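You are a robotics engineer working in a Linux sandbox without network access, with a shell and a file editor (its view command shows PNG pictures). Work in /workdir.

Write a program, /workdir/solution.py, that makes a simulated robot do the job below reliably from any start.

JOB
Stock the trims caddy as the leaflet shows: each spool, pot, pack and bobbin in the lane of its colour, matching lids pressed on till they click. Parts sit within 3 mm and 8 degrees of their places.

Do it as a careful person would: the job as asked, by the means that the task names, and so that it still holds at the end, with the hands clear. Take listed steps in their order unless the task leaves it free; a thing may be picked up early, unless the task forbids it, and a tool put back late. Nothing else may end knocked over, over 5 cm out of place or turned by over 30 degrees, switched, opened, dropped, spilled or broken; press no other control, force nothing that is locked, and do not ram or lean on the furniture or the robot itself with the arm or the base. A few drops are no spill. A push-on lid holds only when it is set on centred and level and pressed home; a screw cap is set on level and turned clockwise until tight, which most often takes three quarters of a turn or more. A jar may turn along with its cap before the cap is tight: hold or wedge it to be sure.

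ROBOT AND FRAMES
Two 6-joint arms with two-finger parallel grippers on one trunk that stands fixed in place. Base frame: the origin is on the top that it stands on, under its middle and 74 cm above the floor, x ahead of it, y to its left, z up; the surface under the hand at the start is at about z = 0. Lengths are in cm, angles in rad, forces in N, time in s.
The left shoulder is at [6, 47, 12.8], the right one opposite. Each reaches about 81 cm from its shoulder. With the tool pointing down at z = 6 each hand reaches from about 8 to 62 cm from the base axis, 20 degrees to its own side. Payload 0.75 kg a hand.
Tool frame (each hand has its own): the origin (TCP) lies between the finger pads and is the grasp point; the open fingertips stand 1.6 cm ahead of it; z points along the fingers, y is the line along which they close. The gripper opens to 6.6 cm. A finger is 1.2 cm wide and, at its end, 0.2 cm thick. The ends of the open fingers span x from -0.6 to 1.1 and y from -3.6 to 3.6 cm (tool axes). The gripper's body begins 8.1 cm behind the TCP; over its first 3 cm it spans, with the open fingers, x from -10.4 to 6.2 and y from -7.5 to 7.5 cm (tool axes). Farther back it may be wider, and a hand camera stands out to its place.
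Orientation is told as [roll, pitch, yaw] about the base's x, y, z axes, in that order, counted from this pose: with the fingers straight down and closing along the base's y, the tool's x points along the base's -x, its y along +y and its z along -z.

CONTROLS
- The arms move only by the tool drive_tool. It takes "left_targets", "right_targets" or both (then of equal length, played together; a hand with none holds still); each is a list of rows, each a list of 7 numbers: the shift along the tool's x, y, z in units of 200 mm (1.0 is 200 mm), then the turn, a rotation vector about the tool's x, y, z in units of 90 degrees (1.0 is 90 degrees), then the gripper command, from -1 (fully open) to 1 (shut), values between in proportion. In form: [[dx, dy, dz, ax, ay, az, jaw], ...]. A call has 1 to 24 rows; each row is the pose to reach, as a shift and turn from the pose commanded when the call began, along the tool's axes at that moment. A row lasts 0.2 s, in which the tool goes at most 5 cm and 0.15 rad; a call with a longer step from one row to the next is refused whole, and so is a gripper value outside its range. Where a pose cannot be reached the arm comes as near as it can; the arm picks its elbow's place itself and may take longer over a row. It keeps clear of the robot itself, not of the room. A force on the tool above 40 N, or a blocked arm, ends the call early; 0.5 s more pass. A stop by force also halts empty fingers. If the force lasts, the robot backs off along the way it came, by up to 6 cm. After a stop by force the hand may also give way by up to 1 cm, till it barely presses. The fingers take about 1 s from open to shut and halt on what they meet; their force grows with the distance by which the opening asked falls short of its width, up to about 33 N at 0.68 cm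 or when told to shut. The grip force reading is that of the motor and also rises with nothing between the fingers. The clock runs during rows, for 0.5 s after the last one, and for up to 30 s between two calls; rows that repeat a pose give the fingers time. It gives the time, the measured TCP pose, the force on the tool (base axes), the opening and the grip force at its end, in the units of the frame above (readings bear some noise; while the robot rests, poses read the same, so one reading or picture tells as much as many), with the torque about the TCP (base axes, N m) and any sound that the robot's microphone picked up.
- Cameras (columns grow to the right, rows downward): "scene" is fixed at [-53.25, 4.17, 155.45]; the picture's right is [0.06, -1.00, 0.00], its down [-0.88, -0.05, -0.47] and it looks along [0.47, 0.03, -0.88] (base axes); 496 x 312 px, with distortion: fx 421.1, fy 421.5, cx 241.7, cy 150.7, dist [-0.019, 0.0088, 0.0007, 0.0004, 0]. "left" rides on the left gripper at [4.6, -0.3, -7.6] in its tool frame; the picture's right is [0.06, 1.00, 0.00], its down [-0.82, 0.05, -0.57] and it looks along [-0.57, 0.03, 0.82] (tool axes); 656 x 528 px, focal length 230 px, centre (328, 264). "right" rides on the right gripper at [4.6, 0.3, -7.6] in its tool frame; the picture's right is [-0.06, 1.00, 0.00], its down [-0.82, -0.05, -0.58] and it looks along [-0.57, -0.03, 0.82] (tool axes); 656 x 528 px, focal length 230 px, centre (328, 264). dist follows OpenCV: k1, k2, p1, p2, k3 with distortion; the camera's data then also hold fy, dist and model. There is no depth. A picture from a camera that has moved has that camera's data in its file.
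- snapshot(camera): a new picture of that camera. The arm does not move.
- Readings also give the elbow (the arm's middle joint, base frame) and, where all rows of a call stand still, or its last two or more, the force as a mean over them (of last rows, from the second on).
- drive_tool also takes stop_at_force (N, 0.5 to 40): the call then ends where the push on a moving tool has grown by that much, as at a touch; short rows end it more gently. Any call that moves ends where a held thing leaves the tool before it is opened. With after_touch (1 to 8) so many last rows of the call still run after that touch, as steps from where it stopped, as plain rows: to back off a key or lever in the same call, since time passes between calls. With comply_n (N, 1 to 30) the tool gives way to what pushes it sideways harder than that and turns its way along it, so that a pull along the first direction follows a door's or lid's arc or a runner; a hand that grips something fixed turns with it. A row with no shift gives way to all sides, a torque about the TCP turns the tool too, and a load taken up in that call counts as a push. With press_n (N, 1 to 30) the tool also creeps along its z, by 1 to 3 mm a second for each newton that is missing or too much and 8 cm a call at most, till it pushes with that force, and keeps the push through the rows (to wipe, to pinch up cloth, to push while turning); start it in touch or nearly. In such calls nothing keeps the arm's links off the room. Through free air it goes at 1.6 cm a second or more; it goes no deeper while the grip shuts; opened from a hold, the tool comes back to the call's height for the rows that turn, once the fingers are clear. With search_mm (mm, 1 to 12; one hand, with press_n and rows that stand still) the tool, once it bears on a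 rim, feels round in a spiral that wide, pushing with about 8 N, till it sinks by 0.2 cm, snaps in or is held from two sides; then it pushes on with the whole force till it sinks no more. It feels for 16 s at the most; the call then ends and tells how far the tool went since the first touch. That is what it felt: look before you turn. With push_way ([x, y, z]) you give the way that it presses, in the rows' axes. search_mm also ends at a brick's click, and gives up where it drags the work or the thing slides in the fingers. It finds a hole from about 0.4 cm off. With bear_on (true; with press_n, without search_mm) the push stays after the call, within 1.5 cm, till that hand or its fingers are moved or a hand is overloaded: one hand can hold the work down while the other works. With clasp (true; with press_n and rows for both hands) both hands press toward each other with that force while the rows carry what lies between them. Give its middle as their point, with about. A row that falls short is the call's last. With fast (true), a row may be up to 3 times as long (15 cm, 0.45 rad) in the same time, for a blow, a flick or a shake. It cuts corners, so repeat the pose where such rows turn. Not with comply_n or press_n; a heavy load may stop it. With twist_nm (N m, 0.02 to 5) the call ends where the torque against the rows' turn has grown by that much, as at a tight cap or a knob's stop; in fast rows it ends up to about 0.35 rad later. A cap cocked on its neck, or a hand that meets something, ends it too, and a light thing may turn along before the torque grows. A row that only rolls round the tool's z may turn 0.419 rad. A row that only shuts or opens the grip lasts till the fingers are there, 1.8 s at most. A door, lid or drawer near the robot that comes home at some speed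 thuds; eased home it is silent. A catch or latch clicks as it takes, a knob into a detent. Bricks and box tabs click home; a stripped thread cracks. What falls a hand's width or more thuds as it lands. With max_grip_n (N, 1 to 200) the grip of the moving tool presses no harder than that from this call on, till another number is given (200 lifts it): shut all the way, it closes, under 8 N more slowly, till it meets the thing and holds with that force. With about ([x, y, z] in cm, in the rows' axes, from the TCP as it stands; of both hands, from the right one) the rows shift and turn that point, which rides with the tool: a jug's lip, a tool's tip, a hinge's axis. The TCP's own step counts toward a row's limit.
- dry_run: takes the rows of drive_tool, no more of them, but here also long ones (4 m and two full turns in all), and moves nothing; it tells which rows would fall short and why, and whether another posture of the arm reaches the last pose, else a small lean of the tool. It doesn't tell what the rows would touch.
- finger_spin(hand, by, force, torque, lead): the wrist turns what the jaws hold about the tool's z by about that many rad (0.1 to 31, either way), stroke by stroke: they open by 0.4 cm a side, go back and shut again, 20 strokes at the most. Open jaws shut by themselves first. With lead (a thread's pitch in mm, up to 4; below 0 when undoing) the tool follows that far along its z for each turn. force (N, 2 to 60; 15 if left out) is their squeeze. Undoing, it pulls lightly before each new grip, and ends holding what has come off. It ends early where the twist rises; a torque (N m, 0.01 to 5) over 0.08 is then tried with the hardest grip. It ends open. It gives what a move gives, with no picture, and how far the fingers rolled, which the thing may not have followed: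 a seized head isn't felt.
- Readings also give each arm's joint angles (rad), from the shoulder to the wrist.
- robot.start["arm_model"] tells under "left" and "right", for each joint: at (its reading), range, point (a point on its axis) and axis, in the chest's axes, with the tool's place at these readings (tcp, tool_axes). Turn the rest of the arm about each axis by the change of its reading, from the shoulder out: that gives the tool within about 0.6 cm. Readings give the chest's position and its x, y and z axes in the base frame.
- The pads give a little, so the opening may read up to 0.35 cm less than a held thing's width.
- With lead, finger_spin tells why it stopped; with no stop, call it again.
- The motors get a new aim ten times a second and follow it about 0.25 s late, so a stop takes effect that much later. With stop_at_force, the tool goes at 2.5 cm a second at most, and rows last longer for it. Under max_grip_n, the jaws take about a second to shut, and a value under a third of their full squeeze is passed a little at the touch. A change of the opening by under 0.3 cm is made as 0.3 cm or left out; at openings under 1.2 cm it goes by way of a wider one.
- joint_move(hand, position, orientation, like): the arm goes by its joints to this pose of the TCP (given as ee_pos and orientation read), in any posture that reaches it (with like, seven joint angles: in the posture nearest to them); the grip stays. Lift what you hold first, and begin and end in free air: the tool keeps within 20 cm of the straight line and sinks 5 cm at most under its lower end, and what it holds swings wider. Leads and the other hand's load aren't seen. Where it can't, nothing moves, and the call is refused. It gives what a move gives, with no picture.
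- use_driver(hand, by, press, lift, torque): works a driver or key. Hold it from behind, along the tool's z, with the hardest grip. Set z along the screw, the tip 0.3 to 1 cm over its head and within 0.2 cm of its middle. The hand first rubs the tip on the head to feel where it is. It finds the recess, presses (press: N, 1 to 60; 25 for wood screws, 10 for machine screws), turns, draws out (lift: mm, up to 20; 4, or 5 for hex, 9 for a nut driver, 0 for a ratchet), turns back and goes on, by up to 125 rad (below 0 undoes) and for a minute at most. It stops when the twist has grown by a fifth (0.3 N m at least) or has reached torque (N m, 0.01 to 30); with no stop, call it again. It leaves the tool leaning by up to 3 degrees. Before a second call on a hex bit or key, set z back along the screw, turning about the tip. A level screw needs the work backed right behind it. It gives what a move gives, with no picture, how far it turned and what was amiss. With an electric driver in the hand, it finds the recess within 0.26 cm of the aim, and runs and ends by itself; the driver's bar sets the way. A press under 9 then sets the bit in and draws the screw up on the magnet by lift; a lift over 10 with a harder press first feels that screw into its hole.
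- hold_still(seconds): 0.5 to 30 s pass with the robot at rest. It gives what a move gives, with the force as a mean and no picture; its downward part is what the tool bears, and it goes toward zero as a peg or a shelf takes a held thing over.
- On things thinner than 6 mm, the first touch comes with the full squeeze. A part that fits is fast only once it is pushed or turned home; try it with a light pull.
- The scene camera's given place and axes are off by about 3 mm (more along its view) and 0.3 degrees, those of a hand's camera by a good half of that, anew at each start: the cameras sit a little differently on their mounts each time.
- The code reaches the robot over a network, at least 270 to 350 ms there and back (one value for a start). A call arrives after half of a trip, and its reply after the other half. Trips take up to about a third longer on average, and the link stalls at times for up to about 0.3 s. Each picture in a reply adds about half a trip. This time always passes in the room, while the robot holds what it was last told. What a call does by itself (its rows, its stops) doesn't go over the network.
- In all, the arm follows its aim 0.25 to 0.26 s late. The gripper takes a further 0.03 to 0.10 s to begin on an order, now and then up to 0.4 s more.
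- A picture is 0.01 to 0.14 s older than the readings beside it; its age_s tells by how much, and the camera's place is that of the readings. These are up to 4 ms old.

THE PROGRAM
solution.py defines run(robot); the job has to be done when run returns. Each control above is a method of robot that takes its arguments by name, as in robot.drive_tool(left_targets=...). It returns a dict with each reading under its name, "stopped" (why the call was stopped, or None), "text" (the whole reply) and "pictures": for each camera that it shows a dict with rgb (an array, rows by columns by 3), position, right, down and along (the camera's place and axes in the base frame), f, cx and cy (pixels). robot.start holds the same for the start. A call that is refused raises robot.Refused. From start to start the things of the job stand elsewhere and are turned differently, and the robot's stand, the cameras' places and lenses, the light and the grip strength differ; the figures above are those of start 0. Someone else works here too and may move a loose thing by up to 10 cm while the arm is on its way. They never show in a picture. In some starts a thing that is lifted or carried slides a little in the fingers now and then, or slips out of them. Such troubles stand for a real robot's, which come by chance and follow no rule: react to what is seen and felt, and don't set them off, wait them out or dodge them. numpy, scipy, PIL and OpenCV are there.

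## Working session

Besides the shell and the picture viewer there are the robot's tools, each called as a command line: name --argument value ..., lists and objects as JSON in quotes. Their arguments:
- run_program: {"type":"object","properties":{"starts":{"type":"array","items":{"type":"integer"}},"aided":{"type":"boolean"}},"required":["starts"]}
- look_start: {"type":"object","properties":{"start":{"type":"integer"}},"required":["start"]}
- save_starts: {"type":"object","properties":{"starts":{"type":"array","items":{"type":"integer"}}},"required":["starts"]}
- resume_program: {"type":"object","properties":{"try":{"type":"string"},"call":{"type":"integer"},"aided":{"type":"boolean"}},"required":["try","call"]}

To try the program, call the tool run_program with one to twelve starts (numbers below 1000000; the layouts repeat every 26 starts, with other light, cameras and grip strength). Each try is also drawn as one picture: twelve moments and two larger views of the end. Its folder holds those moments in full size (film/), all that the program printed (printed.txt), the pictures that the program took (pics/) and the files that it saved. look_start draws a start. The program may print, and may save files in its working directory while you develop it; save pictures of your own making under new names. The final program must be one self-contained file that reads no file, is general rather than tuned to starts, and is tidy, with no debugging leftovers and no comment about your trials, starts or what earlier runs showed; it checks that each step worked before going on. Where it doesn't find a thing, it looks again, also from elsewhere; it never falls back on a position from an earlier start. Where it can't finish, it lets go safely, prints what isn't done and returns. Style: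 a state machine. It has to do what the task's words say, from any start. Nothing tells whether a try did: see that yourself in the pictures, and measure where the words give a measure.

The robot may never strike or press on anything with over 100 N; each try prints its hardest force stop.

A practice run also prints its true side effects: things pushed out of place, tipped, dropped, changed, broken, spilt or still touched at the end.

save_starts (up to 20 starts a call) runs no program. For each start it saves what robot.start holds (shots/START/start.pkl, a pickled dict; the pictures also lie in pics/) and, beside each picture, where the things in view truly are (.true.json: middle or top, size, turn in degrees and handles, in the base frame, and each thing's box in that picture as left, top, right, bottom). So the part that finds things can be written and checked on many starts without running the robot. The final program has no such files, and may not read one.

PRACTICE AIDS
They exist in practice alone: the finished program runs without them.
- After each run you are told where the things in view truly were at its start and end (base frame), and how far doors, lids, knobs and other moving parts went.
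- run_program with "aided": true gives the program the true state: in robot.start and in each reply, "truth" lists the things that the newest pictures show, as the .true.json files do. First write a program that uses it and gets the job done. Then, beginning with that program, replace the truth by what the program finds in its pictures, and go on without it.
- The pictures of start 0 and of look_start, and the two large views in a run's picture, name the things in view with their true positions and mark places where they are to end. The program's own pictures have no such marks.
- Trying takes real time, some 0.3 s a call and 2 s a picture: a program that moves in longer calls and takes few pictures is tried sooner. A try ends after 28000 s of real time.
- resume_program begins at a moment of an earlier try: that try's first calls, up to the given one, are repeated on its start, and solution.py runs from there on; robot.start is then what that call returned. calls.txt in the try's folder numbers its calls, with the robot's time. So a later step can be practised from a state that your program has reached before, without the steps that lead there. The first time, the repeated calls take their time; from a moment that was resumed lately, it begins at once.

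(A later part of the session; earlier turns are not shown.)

```bash
cd /workdir; cat src/b_view.py src/d_shapes.py
```

```text
# ---------------------------------------------------------------- pictures and edge fitting

GREY, BLACK, PINK, GREEN, WOOD, HIDDEN = range(6)
TABLE_LEVEL = 140.0
FINGER_TIP, FINGER_MIDDLE = 1.65, 0.29
# Points on a finger are given as x, distance outside the pad, z. The outline is what the hand camera sees.
FINGER_OUTLINE = np.array([[-1.11, 0.25, -1.0], [-0.18, 0.0, 1.67], [0.77, 0.0, 1.67], [0.77, 0.3, 1.67],
                           [1.33, 1.41, -1.0]])
FINGER_HULLS = (np.vstack([FINGER_OUTLINE, [[1.75, 2.2, -3.0], [-2.15, 0.5, -4.0], [-2.4, 0.4, -5.5], [0, 0.2, -8.1]]]),
                np.array([[2.4, 0.9, -4.0], [2.4, 2.5, -4.0], [2.6, 2.6, -4.8], [2.8, 2.7, -7.0], [0, 0.2, -8.1],
                          [-2.15, 0.5, -4.0]]))


def on_finger(points, gap, sign):
    return (points + (0, gap / 2, 0)) * (1, sign, 1)


def table_colour(pictures):
    """The mean colour of the bright, nearly neutral surfaces, which are mostly the table."""
    pixels = np.vstack([cv2.blur(rgb[:200], (5, 5))[::6, ::6].reshape(-1, 3) for rgb in pictures]) + 1.0
    level = pixels.mean(1)
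    chroma = -np.diff(np.log(pixels), axis=1)
    bright = level > np.percentile(level, 55)
    cast = np.median(chroma[bright], 0)
    for radius in (0.15, 0.1, 0.06, 0.06):
        tint = np.linalg.norm(chroma - cast, axis=1)
        near = tint <= max(radius, np.percentile(tint[bright], 10))
        cast = np.median(chroma[near & bright], 0)
    return np.median(pixels[near & (level > 0.5 * np.median(level[bright]))], 0)


def classify(rgb):
    soft = cv2.GaussianBlur(rgb.astype(np.float32), (0, 0), 1.0)
    logs = np.log(soft + 10)
    red, yellow = logs[..., 0] - logs[..., 1], logs[..., 1] - logs[..., 2]
    level = soft.mean(2) / TABLE_LEVEL
    kinds = np.where(level < 0.52, BLACK, GREY).astype(np.uint8)
    kinds[(red < -0.085) & (level > 0.3)] = GREEN
    kinds[(red > 0.19) & (level > 0.17)] = PINK
    kinds[(yellow > 0.17) & (red > 0.08) & (yellow > 0.55 * red) & (level > 0.17)] = WOOD
    return kinds


def vividness(rgb):
    """High for the pink of the parts, lower for the mauve of the cloth, zero for grey."""
    return np.log(cv2.GaussianBlur(rgb.astype(np.float32), (0, 0), 1.2) + 10) @ np.float32([1, -0.1, -0.9])


class View:
    """A white-balanced picture from a hand camera, with the joint angles at which it was taken."""

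    def __init__(self, arm, picture):
        self.arm, self.q, self.gap = arm, arm.q.copy(), arm.gap
        self.focal, self.centre = picture["f"], np.array([picture["cx"], picture["cy"]]) - 0.5
        self.rgb = np.clip(picture["rgb"] * (TABLE_LEVEL / arm.table_colour) + 0.5, 0, 255).astype(np.uint8)
        self.kinds = classify(self.rgb)
        self.size = np.array(self.kinds.shape[::-1])
        self.clear = np.zeros(self.kinds.shape, np.uint8)
        self.clear[3:-35, 3:-3] = 1
        self.locate()

    def locate(self):
        self.tool = self.arm.calibration.pose(self.q)
        self.pose = self.tool @ self.arm.mount
        self.eye = self.pose[:3, 3]

    def project(self, points):
        local = (points - self.eye) @ self.pose[:3, :3]
        depth = local[..., 2]
        return local[..., :2] / np.maximum(depth, 0.3)[..., None] * self.focal + self.centre, depth

    def rays(self, pixels):
        local = np.concatenate([(pixels - self.centre) / self.focal, np.ones(pixels.shape[:-1] + (1,))], -1)
        return local @ self.pose[:3, :3].T

    def read(self, image, pixels, outside=0):
        at = np.rint(pixels).astype(int)
        inside = ((at >= 0) & (at < self.size)).all(-1)
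        at = np.where(inside[..., None], at, 0)
        return np.where(inside, image[at[..., 1], at[..., 0]], outside)

    def blank(self, mask, points, margin=2):
        """Clear a mask where the convex body with these corner points shows."""
        pixels, depth = self.project(points)
        if (depth > 0.3).sum() > 2:
            hull = cv2.convexHull(np.rint(np.clip(pixels[depth > 0.3], -8000, 8000)).astype(np.int32))
            cv2.fillConvexPoly(mask, hull, 0)
            cv2.polylines(mask, [hull], True, 0, 2 * margin + 1)

    def mask(self, bodies=(), margin=3):
        """Where neither the fingers nor the given bodies hide the scene."""
        mask = self.clear.copy()
        for sign in (-1, 1):
            for hull in FINGER_HULLS:
                self.blank(mask, carry(self.tool, on_finger(hull, self.gap, sign)), margin)
        for body in bodies:
            self.blank(mask, body.skin())
        return mask


@dataclass
class Fit:
    pose: np.ndarray
    information: np.ndarray
    support: float
    count: float


def edge_offsets(view, pixels, normals, reach, channel):
    """How far along each normal the likeliest edge lies, and how clear it is (0 to 1)."""
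    steps = np.arange(-np.ceil(reach) - 2, np.ceil(reach) + 2.01, 0.5)
    spots = pixels[:, None] + steps[:, None] * normals[:, None]
    across = (normals[:, ::-1] * (1, -1))[:, None]
    lines = [cv2.remap(view.rgb, (spots + k * across).astype(np.float32), None, cv2.INTER_CUBIC,
                       borderMode=cv2.BORDER_REPLICATE).astype(np.float32) for k in (-1.5, 0, 1.5)]
    profile = sum(lines) / 3
    slope = 2 * gaussian_filter1d(profile, 1.2, axis=1, order=1)
    skew = gaussian_filter1d(lines[2] - lines[0], 1.2, axis=1) / 3
    strength = np.sqrt((slope ** 2).mean(2)) if channel is None else np.maximum(-slope @ np.float32(channel), 0)
    doubt = (2.0 + 0.03 * profile.mean(2)) ** 2 + 6 * (skew ** 2).mean(2) * (channel is None)
    clarity = (strength ** 2 / (strength ** 2 + doubt))[:, 1:-1]
    before, here, after = strength[:, :-2], strength[:, 1:-1], strength[:, 2:]
    peak = (here > before) & (here >= after) & (abs(steps[1:-1]) <= reach)
    offsets = steps[1:-1] + 0.25 * (after - before) / np.maximum(2 * here - before - after, 1e-6)
    merit = np.where(peak, clarity * here ** 0.3 * np.exp(-(steps[1:-1] / reach) ** 2), 0)
    best = np.arange(len(pixels)), merit.argmax(1)
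    return np.where(peak[best], offsets[best], 0), np.where(peak[best], clarity[best], 0)


def fit_outline(outline, views, masks, pose, spread, reaches, channel=None, slack=0.0, anchor=None):
    """Move a model until its edges lie on those in the views.

    outline(eye) gives edge points and tangents in the model's frame; seen from the eye, the model lies to
    the left of each tangent. spread is the uncertainty of the anchor pose, slack that of each view's place.
    """
    anchor = pose if anchor is None else anchor
    prior = np.diag(np.asarray(spread, float) ** -2) if np.ndim(spread) == 1 else np.linalg.inv(spread)
    drifts = np.zeros((len(views), 2))
    size = 6 + drifts.size
    for reach in reaches:
        rows, offsets, clarities, lengths = [np.zeros((0, size))], [[]], [[]], [[]]
        for index, (view, mask) in enumerate(zip(views, masks)):
            points, tangents = outline(carry(invert(pose), view.eye[None])[0])
            to_camera = invert(view.pose) @ pose
            pixels, depth = view.project(carry(pose, points))
            scale = view.focal / np.maximum(depth, 0.3)
            pixels += drifts[index] * scale[:, None]
            seen = (depth > 1.5) & (view.read(mask, pixels) > 0)
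            if not seen.any():
                continue
            points, pixels, scale = points[seen], pixels[seen], scale[seen, None]
            slopes = (pixels - view.centre) / view.focal
            along = tangents[seen] @ to_camera[:3, :3].T
            along = along[:, :2] - slopes * along[:, 2:]
            normals = unit(along)[:, ::-1] * (-1, 1)
            offset, clarity = edge_offsets(view, pixels, normals, reach, channel)
            clarity *= view.read(mask, pixels + offset[:, None] * normals)
            pull = np.c_[normals, -(normals * slopes).sum(1)] * scale @ to_camera[:3, :3]
            row = np.zeros((len(points), size))
            row[:, :3], row[:, 3:6] = pull, np.cross(points, pull)
            row[:, 6 + 2 * index:8 + 2 * index] = normals * scale
            length = np.minimum(1.25 * np.linalg.norm(along, axis=1), 1)
            rows.append(row), offsets.append(offset), clarities.append(clarity * length), lengths.append(length)
        rows, offsets, clarities, lengths = map(np.concatenate, (rows, offsets, clarities, lengths))
        stiffness = np.eye(size) / max(slack, 1e-4) ** 2
        stiffness[:6, :6] = prior
        back = stiffness @ np.r_[step_between(pose, anchor), -drifts.ravel()]
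        step = np.zeros(size)
        for width in (0.6 * reach, 0.35 * reach, 0.25 * reach):
            weights = clarities / (1 + ((offsets - rows @ step) / max(width, 0.45)) ** 2) ** 2
            normal = rows.T @ (rows * weights[:, None]) / max(1.0, 0.3 * reach) ** 2
            step = np.linalg.solve(normal + stiffness, rows.T @ (weights * offsets) / max(1.0, 0.3 * reach) ** 2 + back)
        pose = pose @ nudge(step[:6])
        drifts += step[6:].reshape(-1, 2)
    hits = clarities * np.exp(-((offsets - rows @ step) / 1.0) ** 2)
    return Fit(pose, normal[:6, :6], hits.sum() / max(lengths.sum(), 1), lengths.sum())


def segment(start, end, step, trim=0.0):
    """Edge points and tangents along a straight line."""
    start, end = np.asarray(start, float), np.asarray(end, float)
    length = np.linalg.norm(end - start)
    tangent = (end - start) / length
    places = span(trim, length - trim, step)[:, None]
    return np.c_[start + places * tangent, np.tile(tangent, (len(places), 1))]


def rectangle(x, y, z, half_x, half_y, step):
    corners = np.array([[1, -1, 0], [1, 1, 0], [-1, 1, 0], [-1, -1, 0]]) * (half_x, half_y, 0) + (x, y, z)
    return np.vstack([segment(corners[k - 1], corners[k], step, 0.25) for k in range(4)])


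def circle(x, y, z, radius, count):
    angles = (np.arange(count) + 0.5) * 2 * np.pi / count
    cos, sin, one = np.cos(angles), np.sin(angles), np.ones(count)
    return np.c_[x + radius * cos, y + radius * sin, z * one, -sin, cos, 0 * one]


def reverse(edges):
    return edges * (1, 1, 1, -1, -1, -1)


def box_corners(low, high):
    return grid(*zip(low, high)).astype(float)


def fit_mount(views):
    """The camera's true place on the hand, from where the finger ends show in views with one opening."""
    view = copy.copy(views[0])
    view.rgb = np.mean([other.rgb for other in views], 0).astype(np.uint8)
    edges = []
    for sign in (-1, 1):
        corners = on_finger(FINGER_OUTLINE, view.gap, sign)
        lines = np.vstack([segment(corners[k], corners[k + 1], 0.1, 0.15) for k in (0, 1, 3)])
        edges.append(lines if sign < 0 else reverse(lines))
    edges = np.vstack(edges)
    fit = fit_outline(lambda eye: (edges[:, :3], edges[:, 3:]), [view], [view.clear], view.tool,
                      [0.2, 0.15, 0.2, 0.002, 0.002, 0.002], (14, 10, 7, 5, 3, 2, 2), (-0.33, -0.33, -0.33))
    return invert(fit.pose) @ view.pose if fit.support > 0.4 else view.arm.mount


def climb(score, poses, spread, rounds=10, crowd=120, settle=None):
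    """Improve poses by scoring ever narrower random crowds around the best ones so far."""
    random = np.random.default_rng(0)
    poses = poses.reshape(-1, 4, 4)
    for k in range(rounds):
        steps = random.standard_normal((crowd, 6)) * spread * 0.1 ** (k / rounds)
        fresh = poses[np.arange(crowd) % len(poses)] @ nudge(steps)
        fresh[-1] = poses[0] @ nudge(step_between(poses[0], poses).mean(0)) if k else poses[0]
        poses = np.concatenate([poses, settle(fresh) if settle else fresh])
        scores = score(poses)
        poses = poses[np.argsort(-scores)[:6]]
    return poses[0], scores.max()


# ---------------------------------------------------------------- the shapes of things

class Block:
    """A box, centred on its frame."""

    def __init__(self, *half):
        self.half = np.array(half, float)
        self.corners = box_corners(-self.half, self.half)
        pairs = [(a, b) for a in self.corners for b in self.corners if (a < b).sum() == 1 and (a <= b).all()]
        self.skin = np.vstack([segment(a, b, max(0.5, self.half.max() / 6))[:, :3] for a, b in pairs])
        self.edges = np.vstack([segment(a, b, max(0.17, self.half.max() / 20), 0.15 * self.half.min())
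                                for a, b in pairs])

    @cached_property
    def facets(self):
        """Small patches that tile its surface: middle, normal and area of each."""
        patches = []
        for axis, sign in product(range(3), (-1, 1)):
            cuts = [cells(-half, half, 0.55) for half in self.half]
            cuts[axis] = [sign * self.half[axis]]
            points = grid(*cuts)
            area = 4 * self.half.prod() / self.half[axis] / len(points)
            patches.append(np.c_[points, np.tile([*sign * np.eye(3)[axis], area], (len(points), 1))])
        return np.vstack(patches)

    def distance(self, points):
        beyond = abs(points) - self.half
        return np.linalg.norm(np.maximum(beyond, 0), axis=-1) + np.minimum(beyond.max(-1), 0)

    def outline(self, eye):
        """Its silhouette, and the creases between faces that both show well."""
        points = self.edges[:, :3]
        facing = (abs(points) > self.half - 1e-6) * np.sign(points) * unit(eye - points)
        shown = ((facing > 0).sum(1) == 1) | ((facing > 0.06).sum(1) == 2)
        return points[shown], self.edges[shown, 3:]


class Round:
    """A stack of cylinders (radius, bottom, top) about its frame's z axis, with the rims (radius, z) that show."""

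    def __init__(self, sections, rims=()):
        self.sections = np.array(sections, float)
        radius, height = self.sections[:, 0].max(), self.sections[:, 2].max()
        self.half = np.array([radius, radius, height])
        self.corners = np.vstack([circle(0, 0, z, radius, 16)[:, :3] for z in (-height, height)])
        self.skin = np.vstack([circle(0, 0, z, radius, 20)[:, :3] for z in span(-height, height, 0.7)])
        self.edges = np.vstack([np.zeros((0, 6))] + [circle(0, 0, z, r, int(16 + 22 * r)) for r, z in rims])

    @cached_property
    def facets(self):
        radius, _, height = self.half
        area = np.pi * radius * (2 * radius + 4 * height) / 190
        ends, sides = round(np.pi * radius ** 2 / area), round(4 * np.pi * radius * height / area)
        order = np.arange(ends + sides) + 0.5
        spokes = turn(2, order * np.pi * (3 - 5 ** 0.5))[:, :, 0]
        disc = spokes[:ends] * radius * np.sqrt(order[:ends, None] / ends)
        wall = spokes[:sides] * radius + UP * height * (2 * order[:sides, None] / sides - 1)
        points = np.vstack([disc + height * UP, disc - height * UP, wall])
        normals = np.vstack([np.tile(UP, (ends, 1)), np.tile(-UP, (ends, 1)), spokes[:sides]])
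        return np.c_[points, normals, np.full(len(points), area)]

    def distance(self, points):
        out, up = np.hypot(points[..., 0], points[..., 1]) - self.half[0], abs(points[..., 2]) - self.half[2]
        return np.hypot(np.maximum(out, 0), np.maximum(up, 0)) + np.minimum(np.maximum(out, up), 0)

    def outline(self, eye):
        edges, away = [self.edges], np.hypot(*eye[:2])
        for radius, bottom, top in self.sections:
            if top - bottom > 0.7 and away > radius:
                for angle in np.arctan2(eye[1], eye[0]) + np.arccos(radius / away) * np.array([-1, 1]):
                    x, y = radius * np.cos(angle), radius * np.sin(angle)
                    edges.append(segment((x, y, bottom), (x, y, top), 0.22, 0.2))
        edges = np.vstack(edges)
        points, rays = edges[:, :3], eye - edges[:, :3]
        nearest = -(points * rays)[:, :2].sum(1) / ((rays[:, :2] ** 2).sum(1) + 1e-9)
        climb_rate = np.where(abs(rays[:, 2]) < 1e-6, 1e-6, rays[:, 2])
        hidden = np.zeros(len(edges), bool)
        for radius, bottom, top in self.sections:
            enter, leave = np.sort([(z - points[:, 2]) / climb_rate for z in (bottom + 0.003, top - 0.003)], 0)
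            closest = points + rays * np.clip(nearest, np.maximum(enter, 0), leave)[:, None]
            hidden |= (leave > 0) & (np.hypot(closest[:, 0], closest[:, 1]) < radius - 0.003)
        return points[~hidden], edges[~hidden, 3:]


def rod(radius, length):
    return Round([(radius, -length / 2, length / 2)])


SHAPES = {
    "bobbin": Round([(1.345, -0.5, 0.5)], [(1.345, 0.5), (1.345, -0.45), (0.32, 0.5), (0.32, -0.5)]),
    "pot": Round([(2.0, -1.65, 1.0), (1.8, 1.0, 1.65)],
                 [(2.0, -1.62), (2.0, 1.0), (1.8, 1.01), (1.8, 1.65), (1.575, 1.65)]),
    "lid": Round([(2.052, -0.52, 0.37), (1.965, 0.37, 0.52)], [(2.052, -0.52), (2.052, 0.37), (1.965, 0.52)]),
    "pack": Block(2.6, 0.79, 2.09),
    "spool": Round([(1.79, -2.9, -2.75), (1.72, -2.75, 2.75), (1.79, 2.75, 2.9)],
                   [(1.79, 2.9), (1.79, -2.82), (0.405, 2.9), (0.405, -2.9)]),
}


@dataclass(eq=False)
class Body:
    shape: object
    pose: np.ndarray

    def distance(self, points):
        return self.shape.distance((points - self.pose[:3, 3]) @ self.pose[:3, :3])

    def skin(self):
        return carry(self.pose, self.shape.skin)


def standing(shape, base):
    return Body(shape, base @ shift(z=shape.half[2]))


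def link(start, end, radius):
    along = unit(end - start)
    across = unit(np.cross(along, (0.1, 1, 0.01)))
    axes = np.c_[across, np.cross(along, across), along]
    return Body(rod(radius, np.linalg.norm(end - start) + radius), frame(axes, (start + end) / 2))
```

```bash
cd /workdir; cat src/f_scene.py src/g_finding.py
```

```text
# ---------------------------------------------------------------- what is known of the table

KINDS = ("bobbin", "pot", "lid", "pack", "spool")
# For each kind: its place along the lane, its middle's height over the caddy and how deep its foot goes in.
SEATS = {"bobbin": (PIN_Y, 0.5, PIN_HEIGHT), "pot": (RING_Y, 1.65, RING_HEIGHT), "lid": (RING_Y, 3.1, 0.72),
         "pack": (SLOT_Y, 2.09, SLOT_HEIGHT), "spool": (PEG_Y, 2.9, PEG_HEIGHT)}
FITTINGS = ((PIN_Y, rod(PIN_RADIUS, PIN_HEIGHT)), (RING_Y, rod(RING_OUTER, RING_HEIGHT)),
            (SLOT_Y, Block(*SLOT_OUTER, SLOT_HEIGHT / 2)), (PEG_Y, rod(PEG_RADIUS, PEG_HEIGHT)))
TRAY, BOARD, SHEET = Block(*CADDY_HALF, CADDY_TOP / 2), Block(*BOARD_HALF, BOARD_TOP / 2), Block(1.0, 21.0, 14.9)
STAND = [standing(rod(4.8, 10), shift()), standing(rod(3.0, 50), shift())] + [
    standing(shape, shift(*shoulder[:2])) for shoulder in SHOULDERS.values() for shape in (rod(11, 2.5), rod(6.8, 17))]
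TABLE_XS, TABLE_HALF_WIDTH, WALL_BEHIND_LEAFLET = (3, 63), 69.5, 19


class Part(Body):
    """One of the things to stock. Its pose is None while it is not known where it is."""

    def __init__(self, kind, colour):
        super().__init__(SHAPES[kind], None)
        self.kind, self.colour, self.name = kind, colour, f"{colour} {kind}"
        self.seat, self.depth = shift(LANES[colour], *SEATS[kind][:2]), SEATS[kind][2]
        self.seated, self.last_seen = False, None
        self.setbacks = self.searches = self.transfers = 0
        self.failed_grasps = []

    def lose(self):
        self.pose, self.last_seen, self.seated, self.searches = None, self.pose[:3, 3], False, 0


class Heap:
    """The cloth: a mound that rises from the patch of table that looks mauve from every side.

    It is soft, so distances into it count for less.
    """

    shape = None

    def __init__(self, views):
        xs, ys, zs = span(0, 70, 1), span(-80, 80, 1), span(0, 14, 1)
        points = grid(xs, ys, [0.5])
        mauve, seen = np.zeros(len(points)), np.zeros(len(points))
        for view in views:
            dull = np.uint8((view.kinds == PINK) & (vividness(view.rgb) < 0.21))
            dull = cv2.morphologyEx(cv2.medianBlur(dull, 7), cv2.MORPH_CLOSE, np.ones((9, 9), np.uint8))
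            pixels, depth = view.project(points)
            telling = (view.read(view.mask() & (dull | (view.kinds != BLACK)), pixels) > 0) & (depth > 3)
            seen += telling
            mauve += telling & (view.read(dull, pixels) > 0)
        patch = binary_closing(((mauve >= 2) & (mauve > 0.7 * seen)).reshape(len(xs), len(ys)), iterations=2)
        pieces = label(patch)[0]
        patch = binary_fill_holes(patch & (np.bincount(pieces.ravel())[pieces] > 70))
        full = patch[..., None] & (zs <= np.minimum(1.4 * distance_transform_edt(patch) - 0.5, 8)[..., None])
        self.origin = np.array([xs[0], ys[0], 0])
        self.cells, self.field = np.array([[0, 0, -50.0]]), np.full(full.shape, 10.0)
        if full.any():
            outside = distance_transform_edt(~full) - distance_transform_edt(full) + full - 0.5
            self.cells, self.field = grid(xs, ys, zs)[full.ravel()], np.maximum(outside, 0.45 + 0.4 * outside)

    def skin(self):
        return self.cells

    def distance(self, points):
        places = np.moveaxis(np.atleast_2d(points - self.origin), -1, 0)
        return map_coordinates(self.field, places, order=1, cval=10)


class Scene:
    def __init__(self, robot):
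        self.arms = [Arm(robot, side) for side in ("right", "left")]
        self.parts = [Part(kind, colour) for kind in KINDS for colour in COLOURS]
        self.caddy, self.boards, self.leaflet, self.cloth = Caddy(), [], Leaflet(), None

    def look(self, arm):
        view = View(arm, arm.picture())
        for body in STAND + arm.links()[:1] + self.other(arm).links():
            view.blank(view.clear, body.skin())
        return view

    def other(self, arm):
        return self.arms[1 - self.arms.index(arm)]

    def part(self, kind, colour):
        return next(part for part in self.parts if (part.kind, part.colour) == (kind, colour))

    def known(self, *left_out):
        return [part for part in self.parts if part.pose is not None and part not in left_out]

    def sides(self):
        """The table's right and left edge; close ones until the leaflet at its middle has been seen."""
        if self.leaflet.pose is None:
            return np.array([-58.0, 58.0])
        return self.leaflet.pose[1, 3] + TABLE_HALF_WIDTH * np.array([-1, 1])

    def sheet(self):
        if self.leaflet.pose is None:
            return []
        return [standing(SHEET, self.leaflet.pose @ frame(turn(1, Leaflet.lean)) @ shift(SHEET.half[0]))]

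    def slabs(self):
        marks = [(self.caddy, TRAY)] + [(board, BOARD) for board in self.boards]
        return [Body(shape, mark.pose @ shift(z=-shape.half[2])) for mark, shape in marks if mark.pose is not None]

    def obstacles(self, arm, *left_out):
        walls = [Body(Block(80, 5, 60), shift(30, y + 5 * np.sign(y), 50)) for y in self.sides()]
        bodies = STAND + walls + self.slabs() + self.sheet() + self.known(*left_out) + self.other(arm).links()
        if self.caddy.pose is not None:
            bodies += [standing(shape, self.caddy.pose @ shift(x, y)) for x in LANES.values() for y, shape in FITTINGS]
        if self.leaflet.pose is not None:
            bodies += [self.cloth, standing(Block(9.7, 21, 0.2), self.leaflet.pose @ shift(9.7)),
                       Body(Block(5, 80, 60), self.leaflet.pose @ shift(WALL_BEHIND_LEAFLET + 5, 0, 50))]
        return bodies

    def floor(self, points):
        """The height of the surface under each point."""
        height = np.zeros(points.shape[:-1])
        for slab in self.slabs():
            inside = (abs((points - slab.pose[:3, 3]) @ slab.pose[:3, :2]) < slab.shape.half[:2]).all(-1)
            height = np.maximum(height, inside * 2 * slab.shape.half[2])
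        return height

    def gap_under(self, shape, poses):
        points = carry(poses, shape.corners)
        return (points[..., 2] - self.floor(points)).min(-1)

    def rest(self, shape, poses):
        """The poses, let down on to the surface under them."""
        return frame(p=-self.gap_under(shape, poses)[..., None] * UP) @ poses

    def move_caddy(self, pose):
        """Take note of where the caddy now stands, with what it holds."""
        level = self.caddy.lay(*pose[:2, 3], heading(pose))
        for part in self.known():
            if part.seated:
                part.pose = level @ invert(self.caddy.pose) @ part.pose
        self.caddy.pose = level


# ---------------------------------------------------------------- finding the parts

ON_SIDE, ON_END, OVER = turn(0, np.pi / 2), turn(1, np.pi / 2), turn(0, np.pi)
# Shares of a model's edges that have to show for a fit to be believed, and to be beyond doubt.
FAIR, SURE = 0.45, 0.66


def smooth_level(level, usable):
    """The table's own brightness all over a picture, without what is lighter or darker on it."""
    small, usable = cv2.resize(level, None, fx=0.25, fy=0.25, interpolation=cv2.INTER_AREA), usable[2::4, 2::4]
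    weight = usable.astype(np.float32)
    for _ in range(3):
        mean = (cv2.GaussianBlur(small * weight, (0, 0), 8) + 1e-3 * TABLE_LEVEL) / (
            cv2.GaussianBlur(weight, (0, 0), 8) + 1e-3)
        weight = np.float32(usable / (1 + ((small / mean - 1) / 0.1) ** 2) ** 2)
    return cv2.resize(mean, level.shape[::-1])


class Clues:
    """How much each pixel of a view speaks for (100) or against (-100) a part of one colour.

    There are three maps: for faces that are turned sideways, for those turned up and for the mouth of a pot.
    """

    def __init__(self, view, colour, scene, others):
        self.view, kinds = view, view.kinds
        self.mask = view.mask(others + scene.sheet())
        grey, black = kinds == GREY, kinds == BLACK
        if colour == "pink":
            off_cloth = view.mask([scene.cloth]) > 0
            pink = np.where(off_cloth, 1, 2 * ramp(vividness(view.rgb), 0.17, 0.24) - 1)
            side = top = np.select([kinds == PINK, black], [pink, -0.3], -1)
            mouth = np.where(grey, -0.2, top)
        else:
            bare = view.mask(scene.slabs()) > 0
            level = cv2.GaussianBlur(view.rgb.mean(2, dtype=np.float32), (0, 0), 0.8)
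            ratio = level / smooth_level(level, bare & grey)
            if colour == "black":
                side = np.where(black, 1, -1)
                top = np.where(grey, 0.6 - 1.6 * ramp(ratio, 0.6, 0.85), side)
                mouth = np.where(grey, -0.2, side)
            else:
                light = np.where(bare, ramp(ratio, 1.03, 1.17), 1)
                grain = cv2.blur(abs(ratio - cv2.GaussianBlur(ratio, (0, 0), 2)), (7, 7))
                busy = np.where(bare, ramp(grain, 0.01, 0.035), 1)
                side, top, mouth = (np.select([grey, black], [values, -0.3], -1)
                                    for values in (light - 0.15, 2 * light - 1, 2 * busy - 1))
        telling = self.mask.copy()
        view.blank(telling, scene.caddy.lane(colour))
        self.maps = np.array([100 * cv2.GaussianBlur(np.float32(values * telling), (0, 0), 1.0)
                              for values in (side, top, mouth)]).astype(np.int8)

    def strike(self, body):
        """Leave out what a body that has been found hides."""
        self.view.blank(self.mask, body.skin())
        self.maps *= self.mask > 0

    def worth(self, point):
        """How good a look the view gives of things at a point; zero if they are hidden."""
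        pixels, depth = self.view.project(point + box_corners([-1.5] * 3, [1.5] * 3))
        share = np.mean((self.view.read(self.mask, pixels) > 0) & (depth > 2))
        return share ** 2 / np.linalg.norm(point - self.view.eye)

    def cover(self, kind, poses, middle):
        """The area of the clues that a part covers at each pose and its whole area, in square cm as at middle."""
        view, facets = self.view, SHAPES[kind].facets
        points, normals, areas = facets[:, :3], facets[:, 3:6], facets[:, 6]
        pixels, depth = view.project(carry(poses, points))
        eyes = carry(invert(poses), view.eye[None])[:, 0]
        facing = np.maximum(eyes @ normals.T - (points * normals).sum(1), 0)
        layer = (poses[:, 2, :3] @ normals.T > 0.55).astype(int)
        if kind == "pot":
            layer[:, normals[:, 2] > 0.5] = 2
        column, row = np.moveaxis(np.clip(np.rint(pixels).astype(int), 0, view.size - 1), -1, 0)
        scale = view.project(middle)[1] ** 3 / np.linalg.norm(middle - view.eye) / np.maximum(depth, 1) ** 3
        return np.array([self.maps[layer, row, column] * facing * scale / 100, facing * scale]) @ areas


def best_clues(clues, point, count):
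    worths = np.array([clue.worth(point) for clue in clues])
    return [clues[k] for k in np.argsort(-worths)[:count] if worths[k] > 0.25 * worths.max()]


def spots(clues, xs, ys):
    """Places in the given ranges at which the views agree that something of the colour stands."""
    axes = span(*xs, 0.6), span(*ys, 0.6), span(0.8, 6.4, 0.8)
    points = grid(*axes)
    total, weights = np.zeros(len(points)), np.zeros(len(points))
    for clue in clues:
        pixels, depth = clue.view.project(points)
        seen = (clue.view.read(clue.mask, pixels) > 0) & (depth > 3)
        weight = seen * np.minimum(1, 30 / np.linalg.norm(points - clue.view.eye, axis=1)) ** 3
        total += weight * clue.view.read(clue.maps[1:].max(0), pixels) / 100
        weights += weight
    votes = (total / (weights + 0.6)).reshape([len(axis) for axis in axes])
    votes = gaussian_filter1d(gaussian_filter1d(votes, 0.8, axis=0), 0.8, axis=1).ravel()
    points, votes = points[votes > 0.15], votes[votes > 0.15]
    found = []
    while len(points) and len(found) < 18:
        found.append(points[votes.argmax()])
        apart = np.linalg.norm((points - found[-1])[:, :2], axis=1) > 3.2
        points, votes = points[apart], votes[apart]
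    return found


def attitudes(kind, count=8):
    """The ways in which a part can rest, each as a set of turns about the vertical."""
    yaws = turn(2, np.arange(count) * np.pi / count)
    if kind == "pack":
        return [yaws, yaws @ ON_SIDE, yaws @ ON_END]
    if kind in ("pot", "lid"):
        yaws = np.vstack([yaws, turn(2, np.pi) @ yaws])
    return [np.eye(3)[None], yaws @ ON_SIDE]


def match(scene, kind, clues, poses, spread=(0.7, 0.2)):
    """The pose near one of the given ones at which a part covers the clues best."""
    middle = poses[:, :3, 3].mean(0)

    def score(crowd):
        afloat = np.maximum(abs(scene.gap_under(SHAPES[kind], crowd)) - 0.25, 0)
        return np.mean([clue.cover(kind, crowd, middle)[0] for clue in clues], 0) - 2 * afloat ** 2

    best = poses[np.argsort(-score(poses))[:6]]
    return climb(score, best, np.repeat(spread, 3) * (1, 1, 1, 1, 1, kind == "pack"), 9, 60)[0]


def sharpen(kind, clues, pose, spread=(0.3, 0.3, 0.3, 0.12, 0.12, 0.12), anchor=None):
    """Fit a part's edges, from a pose that is roughly right. The spread is along the base's axes."""
    return fit_outline(SHAPES[kind].outline, [clue.view for clue in clues], [clue.mask for clue in clues], pose,
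                       covariance(pose, frame(p=pose[:3, 3]), spread), (5, 4, 3, 2, 2), slack=0.12 * (len(clues) > 1),
                       anchor=anchor)


def label_up(clues, pose):
    """A pack's pose, turned over if need be so that the wide line of its label is at the top."""
    lead = 0.0
    for clue in clues:
        eye = carry(invert(pose), clue.view.eye[None])[0]
        face = np.sign(eye[1]) * SHAPES["pack"].half[1]
        level = np.log(cv2.GaussianBlur(clue.view.rgb[..., 1].astype(np.float32), (0, 0), 0.7) + 10)
        for side in (-1, 1):
            pixels = [clue.view.project(carry(pose, grid(side * span(1.45, 2.05, 0.1), [face], end * span(0.7, 1.5, 0.1))))[0]
                      for end in (1, -1)]
            if all(clue.view.read(clue.mask, patch).all() for patch in pixels):
                top, foot = (clue.view.read(level, patch).std() for patch in pixels)
                lead += (top - foot) * abs(eye[1]) ** 2 / np.linalg.norm(eye) ** 3
    return pose @ frame(OVER) if lead < 0 else pose


def levelled(scene, part, pose):
    """The pose laid exactly flat, if the part all but lies so on one surface."""
    faces = np.vstack([np.eye(3), -np.eye(3)]) if part.kind == "pack" else np.array([UP, -UP, unit(pose[2, :3] * (1, 1, 0))])
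    upmost = pose[:3, :3] @ faces[np.argmax(faces @ pose[2, :3])]
    flat = frame(rotation(np.cross(upmost, UP)) @ pose[:3, :3], pose[:3, 3])
    return flat if upmost[2] > np.cos(0.1) and abs(scene.gap_under(part.shape, flat)) < 0.35 else pose


def identify(scene, parts, clues, spot):
    """The part that the clues round a spot suit best, and its fit."""
    clues = best_clues(clues, spot, 6)
    places = spot + grid([-1, 0, 1], [-1, 0, 1], [0])
    merits = {}
    for part in parts if clues else ():
        for turns in attitudes(part.kind):
            starts = scene.rest(part.shape, frame(turns[:, None], places).reshape(-1, 4, 4))
            fit = sharpen(part.kind, clues, match(scene, part.kind, clues, starts))
            area, whole = np.mean([clue.cover(part.kind, fit.pose[None], spot)[:, 0] for clue in clues], 0)
            if area > 0.25 * whole and fit.support > FAIR:
                merits[fit.support ** 3 * area] = part, fit
    if not merits:
        return None
    part, fit = merits[max(merits)]
    if part.kind == "pack":
        fit.pose = label_up(clues, fit.pose)
    elif part.kind != "pot" and fit.pose[2, 2] < 0:
        fit.pose = fit.pose @ frame(OVER)
    return part, fit


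def find(scene, views, xs, ys):
    """Give a pose to each missing part that the views show within the ranges."""
    for colour in COLOURS:
        def missing():
            return [part for part in scene.parts if part.colour == colour and part.pose is None]

        def taken(point):
            return any(part.distance(point) < 1.0 for part in scene.known() if part.colour == colour)

        def accept(part, fit):
            if part.pose is None and not taken(fit.pose[:3, 3]):
                part.pose = levelled(scene, part, fit.pose)
                for clue in clues:
                    clue.strike(part)

        if not missing():
            continue
        clues = [Clues(view, colour, scene, scene.known()) for view in views]
        doubtful = []
        for spot in spots(clues, xs, ys):
            found = None if taken(spot) else identify(scene, missing(), clues, spot)
            if found and found[1].support > SURE:
                accept(*found)
            elif found:
                doubtful.append(found)
        for found in sorted(doubtful, key=lambda pair: -pair[1].support):
            accept(*found)


def track(scene, part, views):
    """Fit a part again, from where it is believed to be."""
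    clues = [Clues(view, part.colour, scene, scene.known(part)) for view in views]
    rough = match(scene, part.kind, clues, part.pose[None], (0.5, 0.04))
    fits = [sharpen(part.kind, clues, start, (0.5, 0.5, 0.15, 0.03, 0.03, 0.1), part.pose) for start in (rough, part.pose)]
    return max(fits, key=lambda fit: fit.support)


def has_gone(scene, part, views):
    """Whether several views have a good look at a part's place and it does not show there."""
    middle = part.pose[:3, 3]
    clues = best_clues([Clues(view, part.colour, scene, scene.known(part)) for view in views], middle, 4)
    if len(clues) < 2 or clues[1].worth(middle) < 1 / 45:
        return False
    return sharpen(part.kind, clues, match(scene, part.kind, clues, part.pose[None], (0.4, 0.04))).support < FAIR


def fit_held(part, view, hold):
    """Fit the part between the fingers, where it may have slid since it was at hold. A pack gives in the grip."""
    anchor, pinch = view.tool @ hold, view.tool @ shift(FINGER_MIDDLE, 0, 1.2)
    masks, across, squeezed = [view.mask()], hold[1, :3], np.eye(3)
    if part.kind == "pack":
        squeezed -= np.outer(across, across) * max(0, 1 - (view.gap + 0.05) / (2 * part.shape.half[abs(across).argmax()]))

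    def outline(eye):
        points, tangents = part.shape.outline(eye)
        return points @ squeezed, tangents

    def fit(start, spread):
        return fit_outline(outline, [view], masks, start, covariance(anchor, pinch, spread), (7, 5, 3, 2, 2), anchor=anchor)

    def merit(slid):
        step = step_between(anchor, slid.pose)
        return slid.support - 0.02 - 0.08 * np.linalg.norm(step[:3]) - 0.4 * np.linalg.norm(step[3:])

    firm = fit(anchor, (0.15, 0.08, 0.15, 0.02, 0.02, 0.02))
    slides = np.random.default_rng(0).standard_normal((36, 4)) * (0.2, 0.2, 0.3, 0.12) + (0, 0, 0.2, 0)
    starts = [shift(z=-drop) @ pinch @ frame(turn(1, swing), (x, 0, z)) @ invert(pinch) @ anchor for x, z, drop, swing in slides]
    slid = max((fit(start, (0.6, 0.08, 0.6, 0.03, 0.15, 0.03)) for start in starts), key=merit)
    return slid if merit(slid) > firm.support else firm


def fit_seated(scene, part, view, caddy_pose):
    """Fit a part on its seat, allowing for it to stand too high. Where its colour is missing there is no support."""
    seat = caddy_pose @ part.seat
    masks = [view.mask([other for other in scene.known(part) if distance(other.pose, view.pose) < distance(seat, view.pose)])]
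    hidden_below = part.depth * (part.kind in ("pot", "pack")) - part.seat[2, 3] - 0.01

    def outline(eye):
        points, tangents = part.shape.outline(eye)
        return points[points[:, 2] > hidden_below], tangents[points[:, 2] > hidden_below]

    down = fit_outline(outline, [view], masks, seat, (0.07, 0.07, 0.1, 0.02, 0.02, 0.02), (4, 3, 2, 2))
    high = fit_outline(outline, [view], masks, seat @ shift(z=0.5), (0.1, 0.1, 0.5, 0.1, 0.1, 0.04), (8, 6, 4, 3, 2, 2))
    fit = high if high.support > down.support + 0.1 else down
    inside = 0.9 * part.shape.facets[:, :3]
    pixels = view.project(carry(seat, inside[inside[:, 2] > hidden_below + 0.7]))[0]
    kinds = view.read(view.kinds, pixels[view.read(masks[0], pixels) > 0])
    if len(kinds) < 0.4 * len(pixels) or np.mean(kinds == WOOD) > 0.12:
        fit.support = 0.0
    return fit
```

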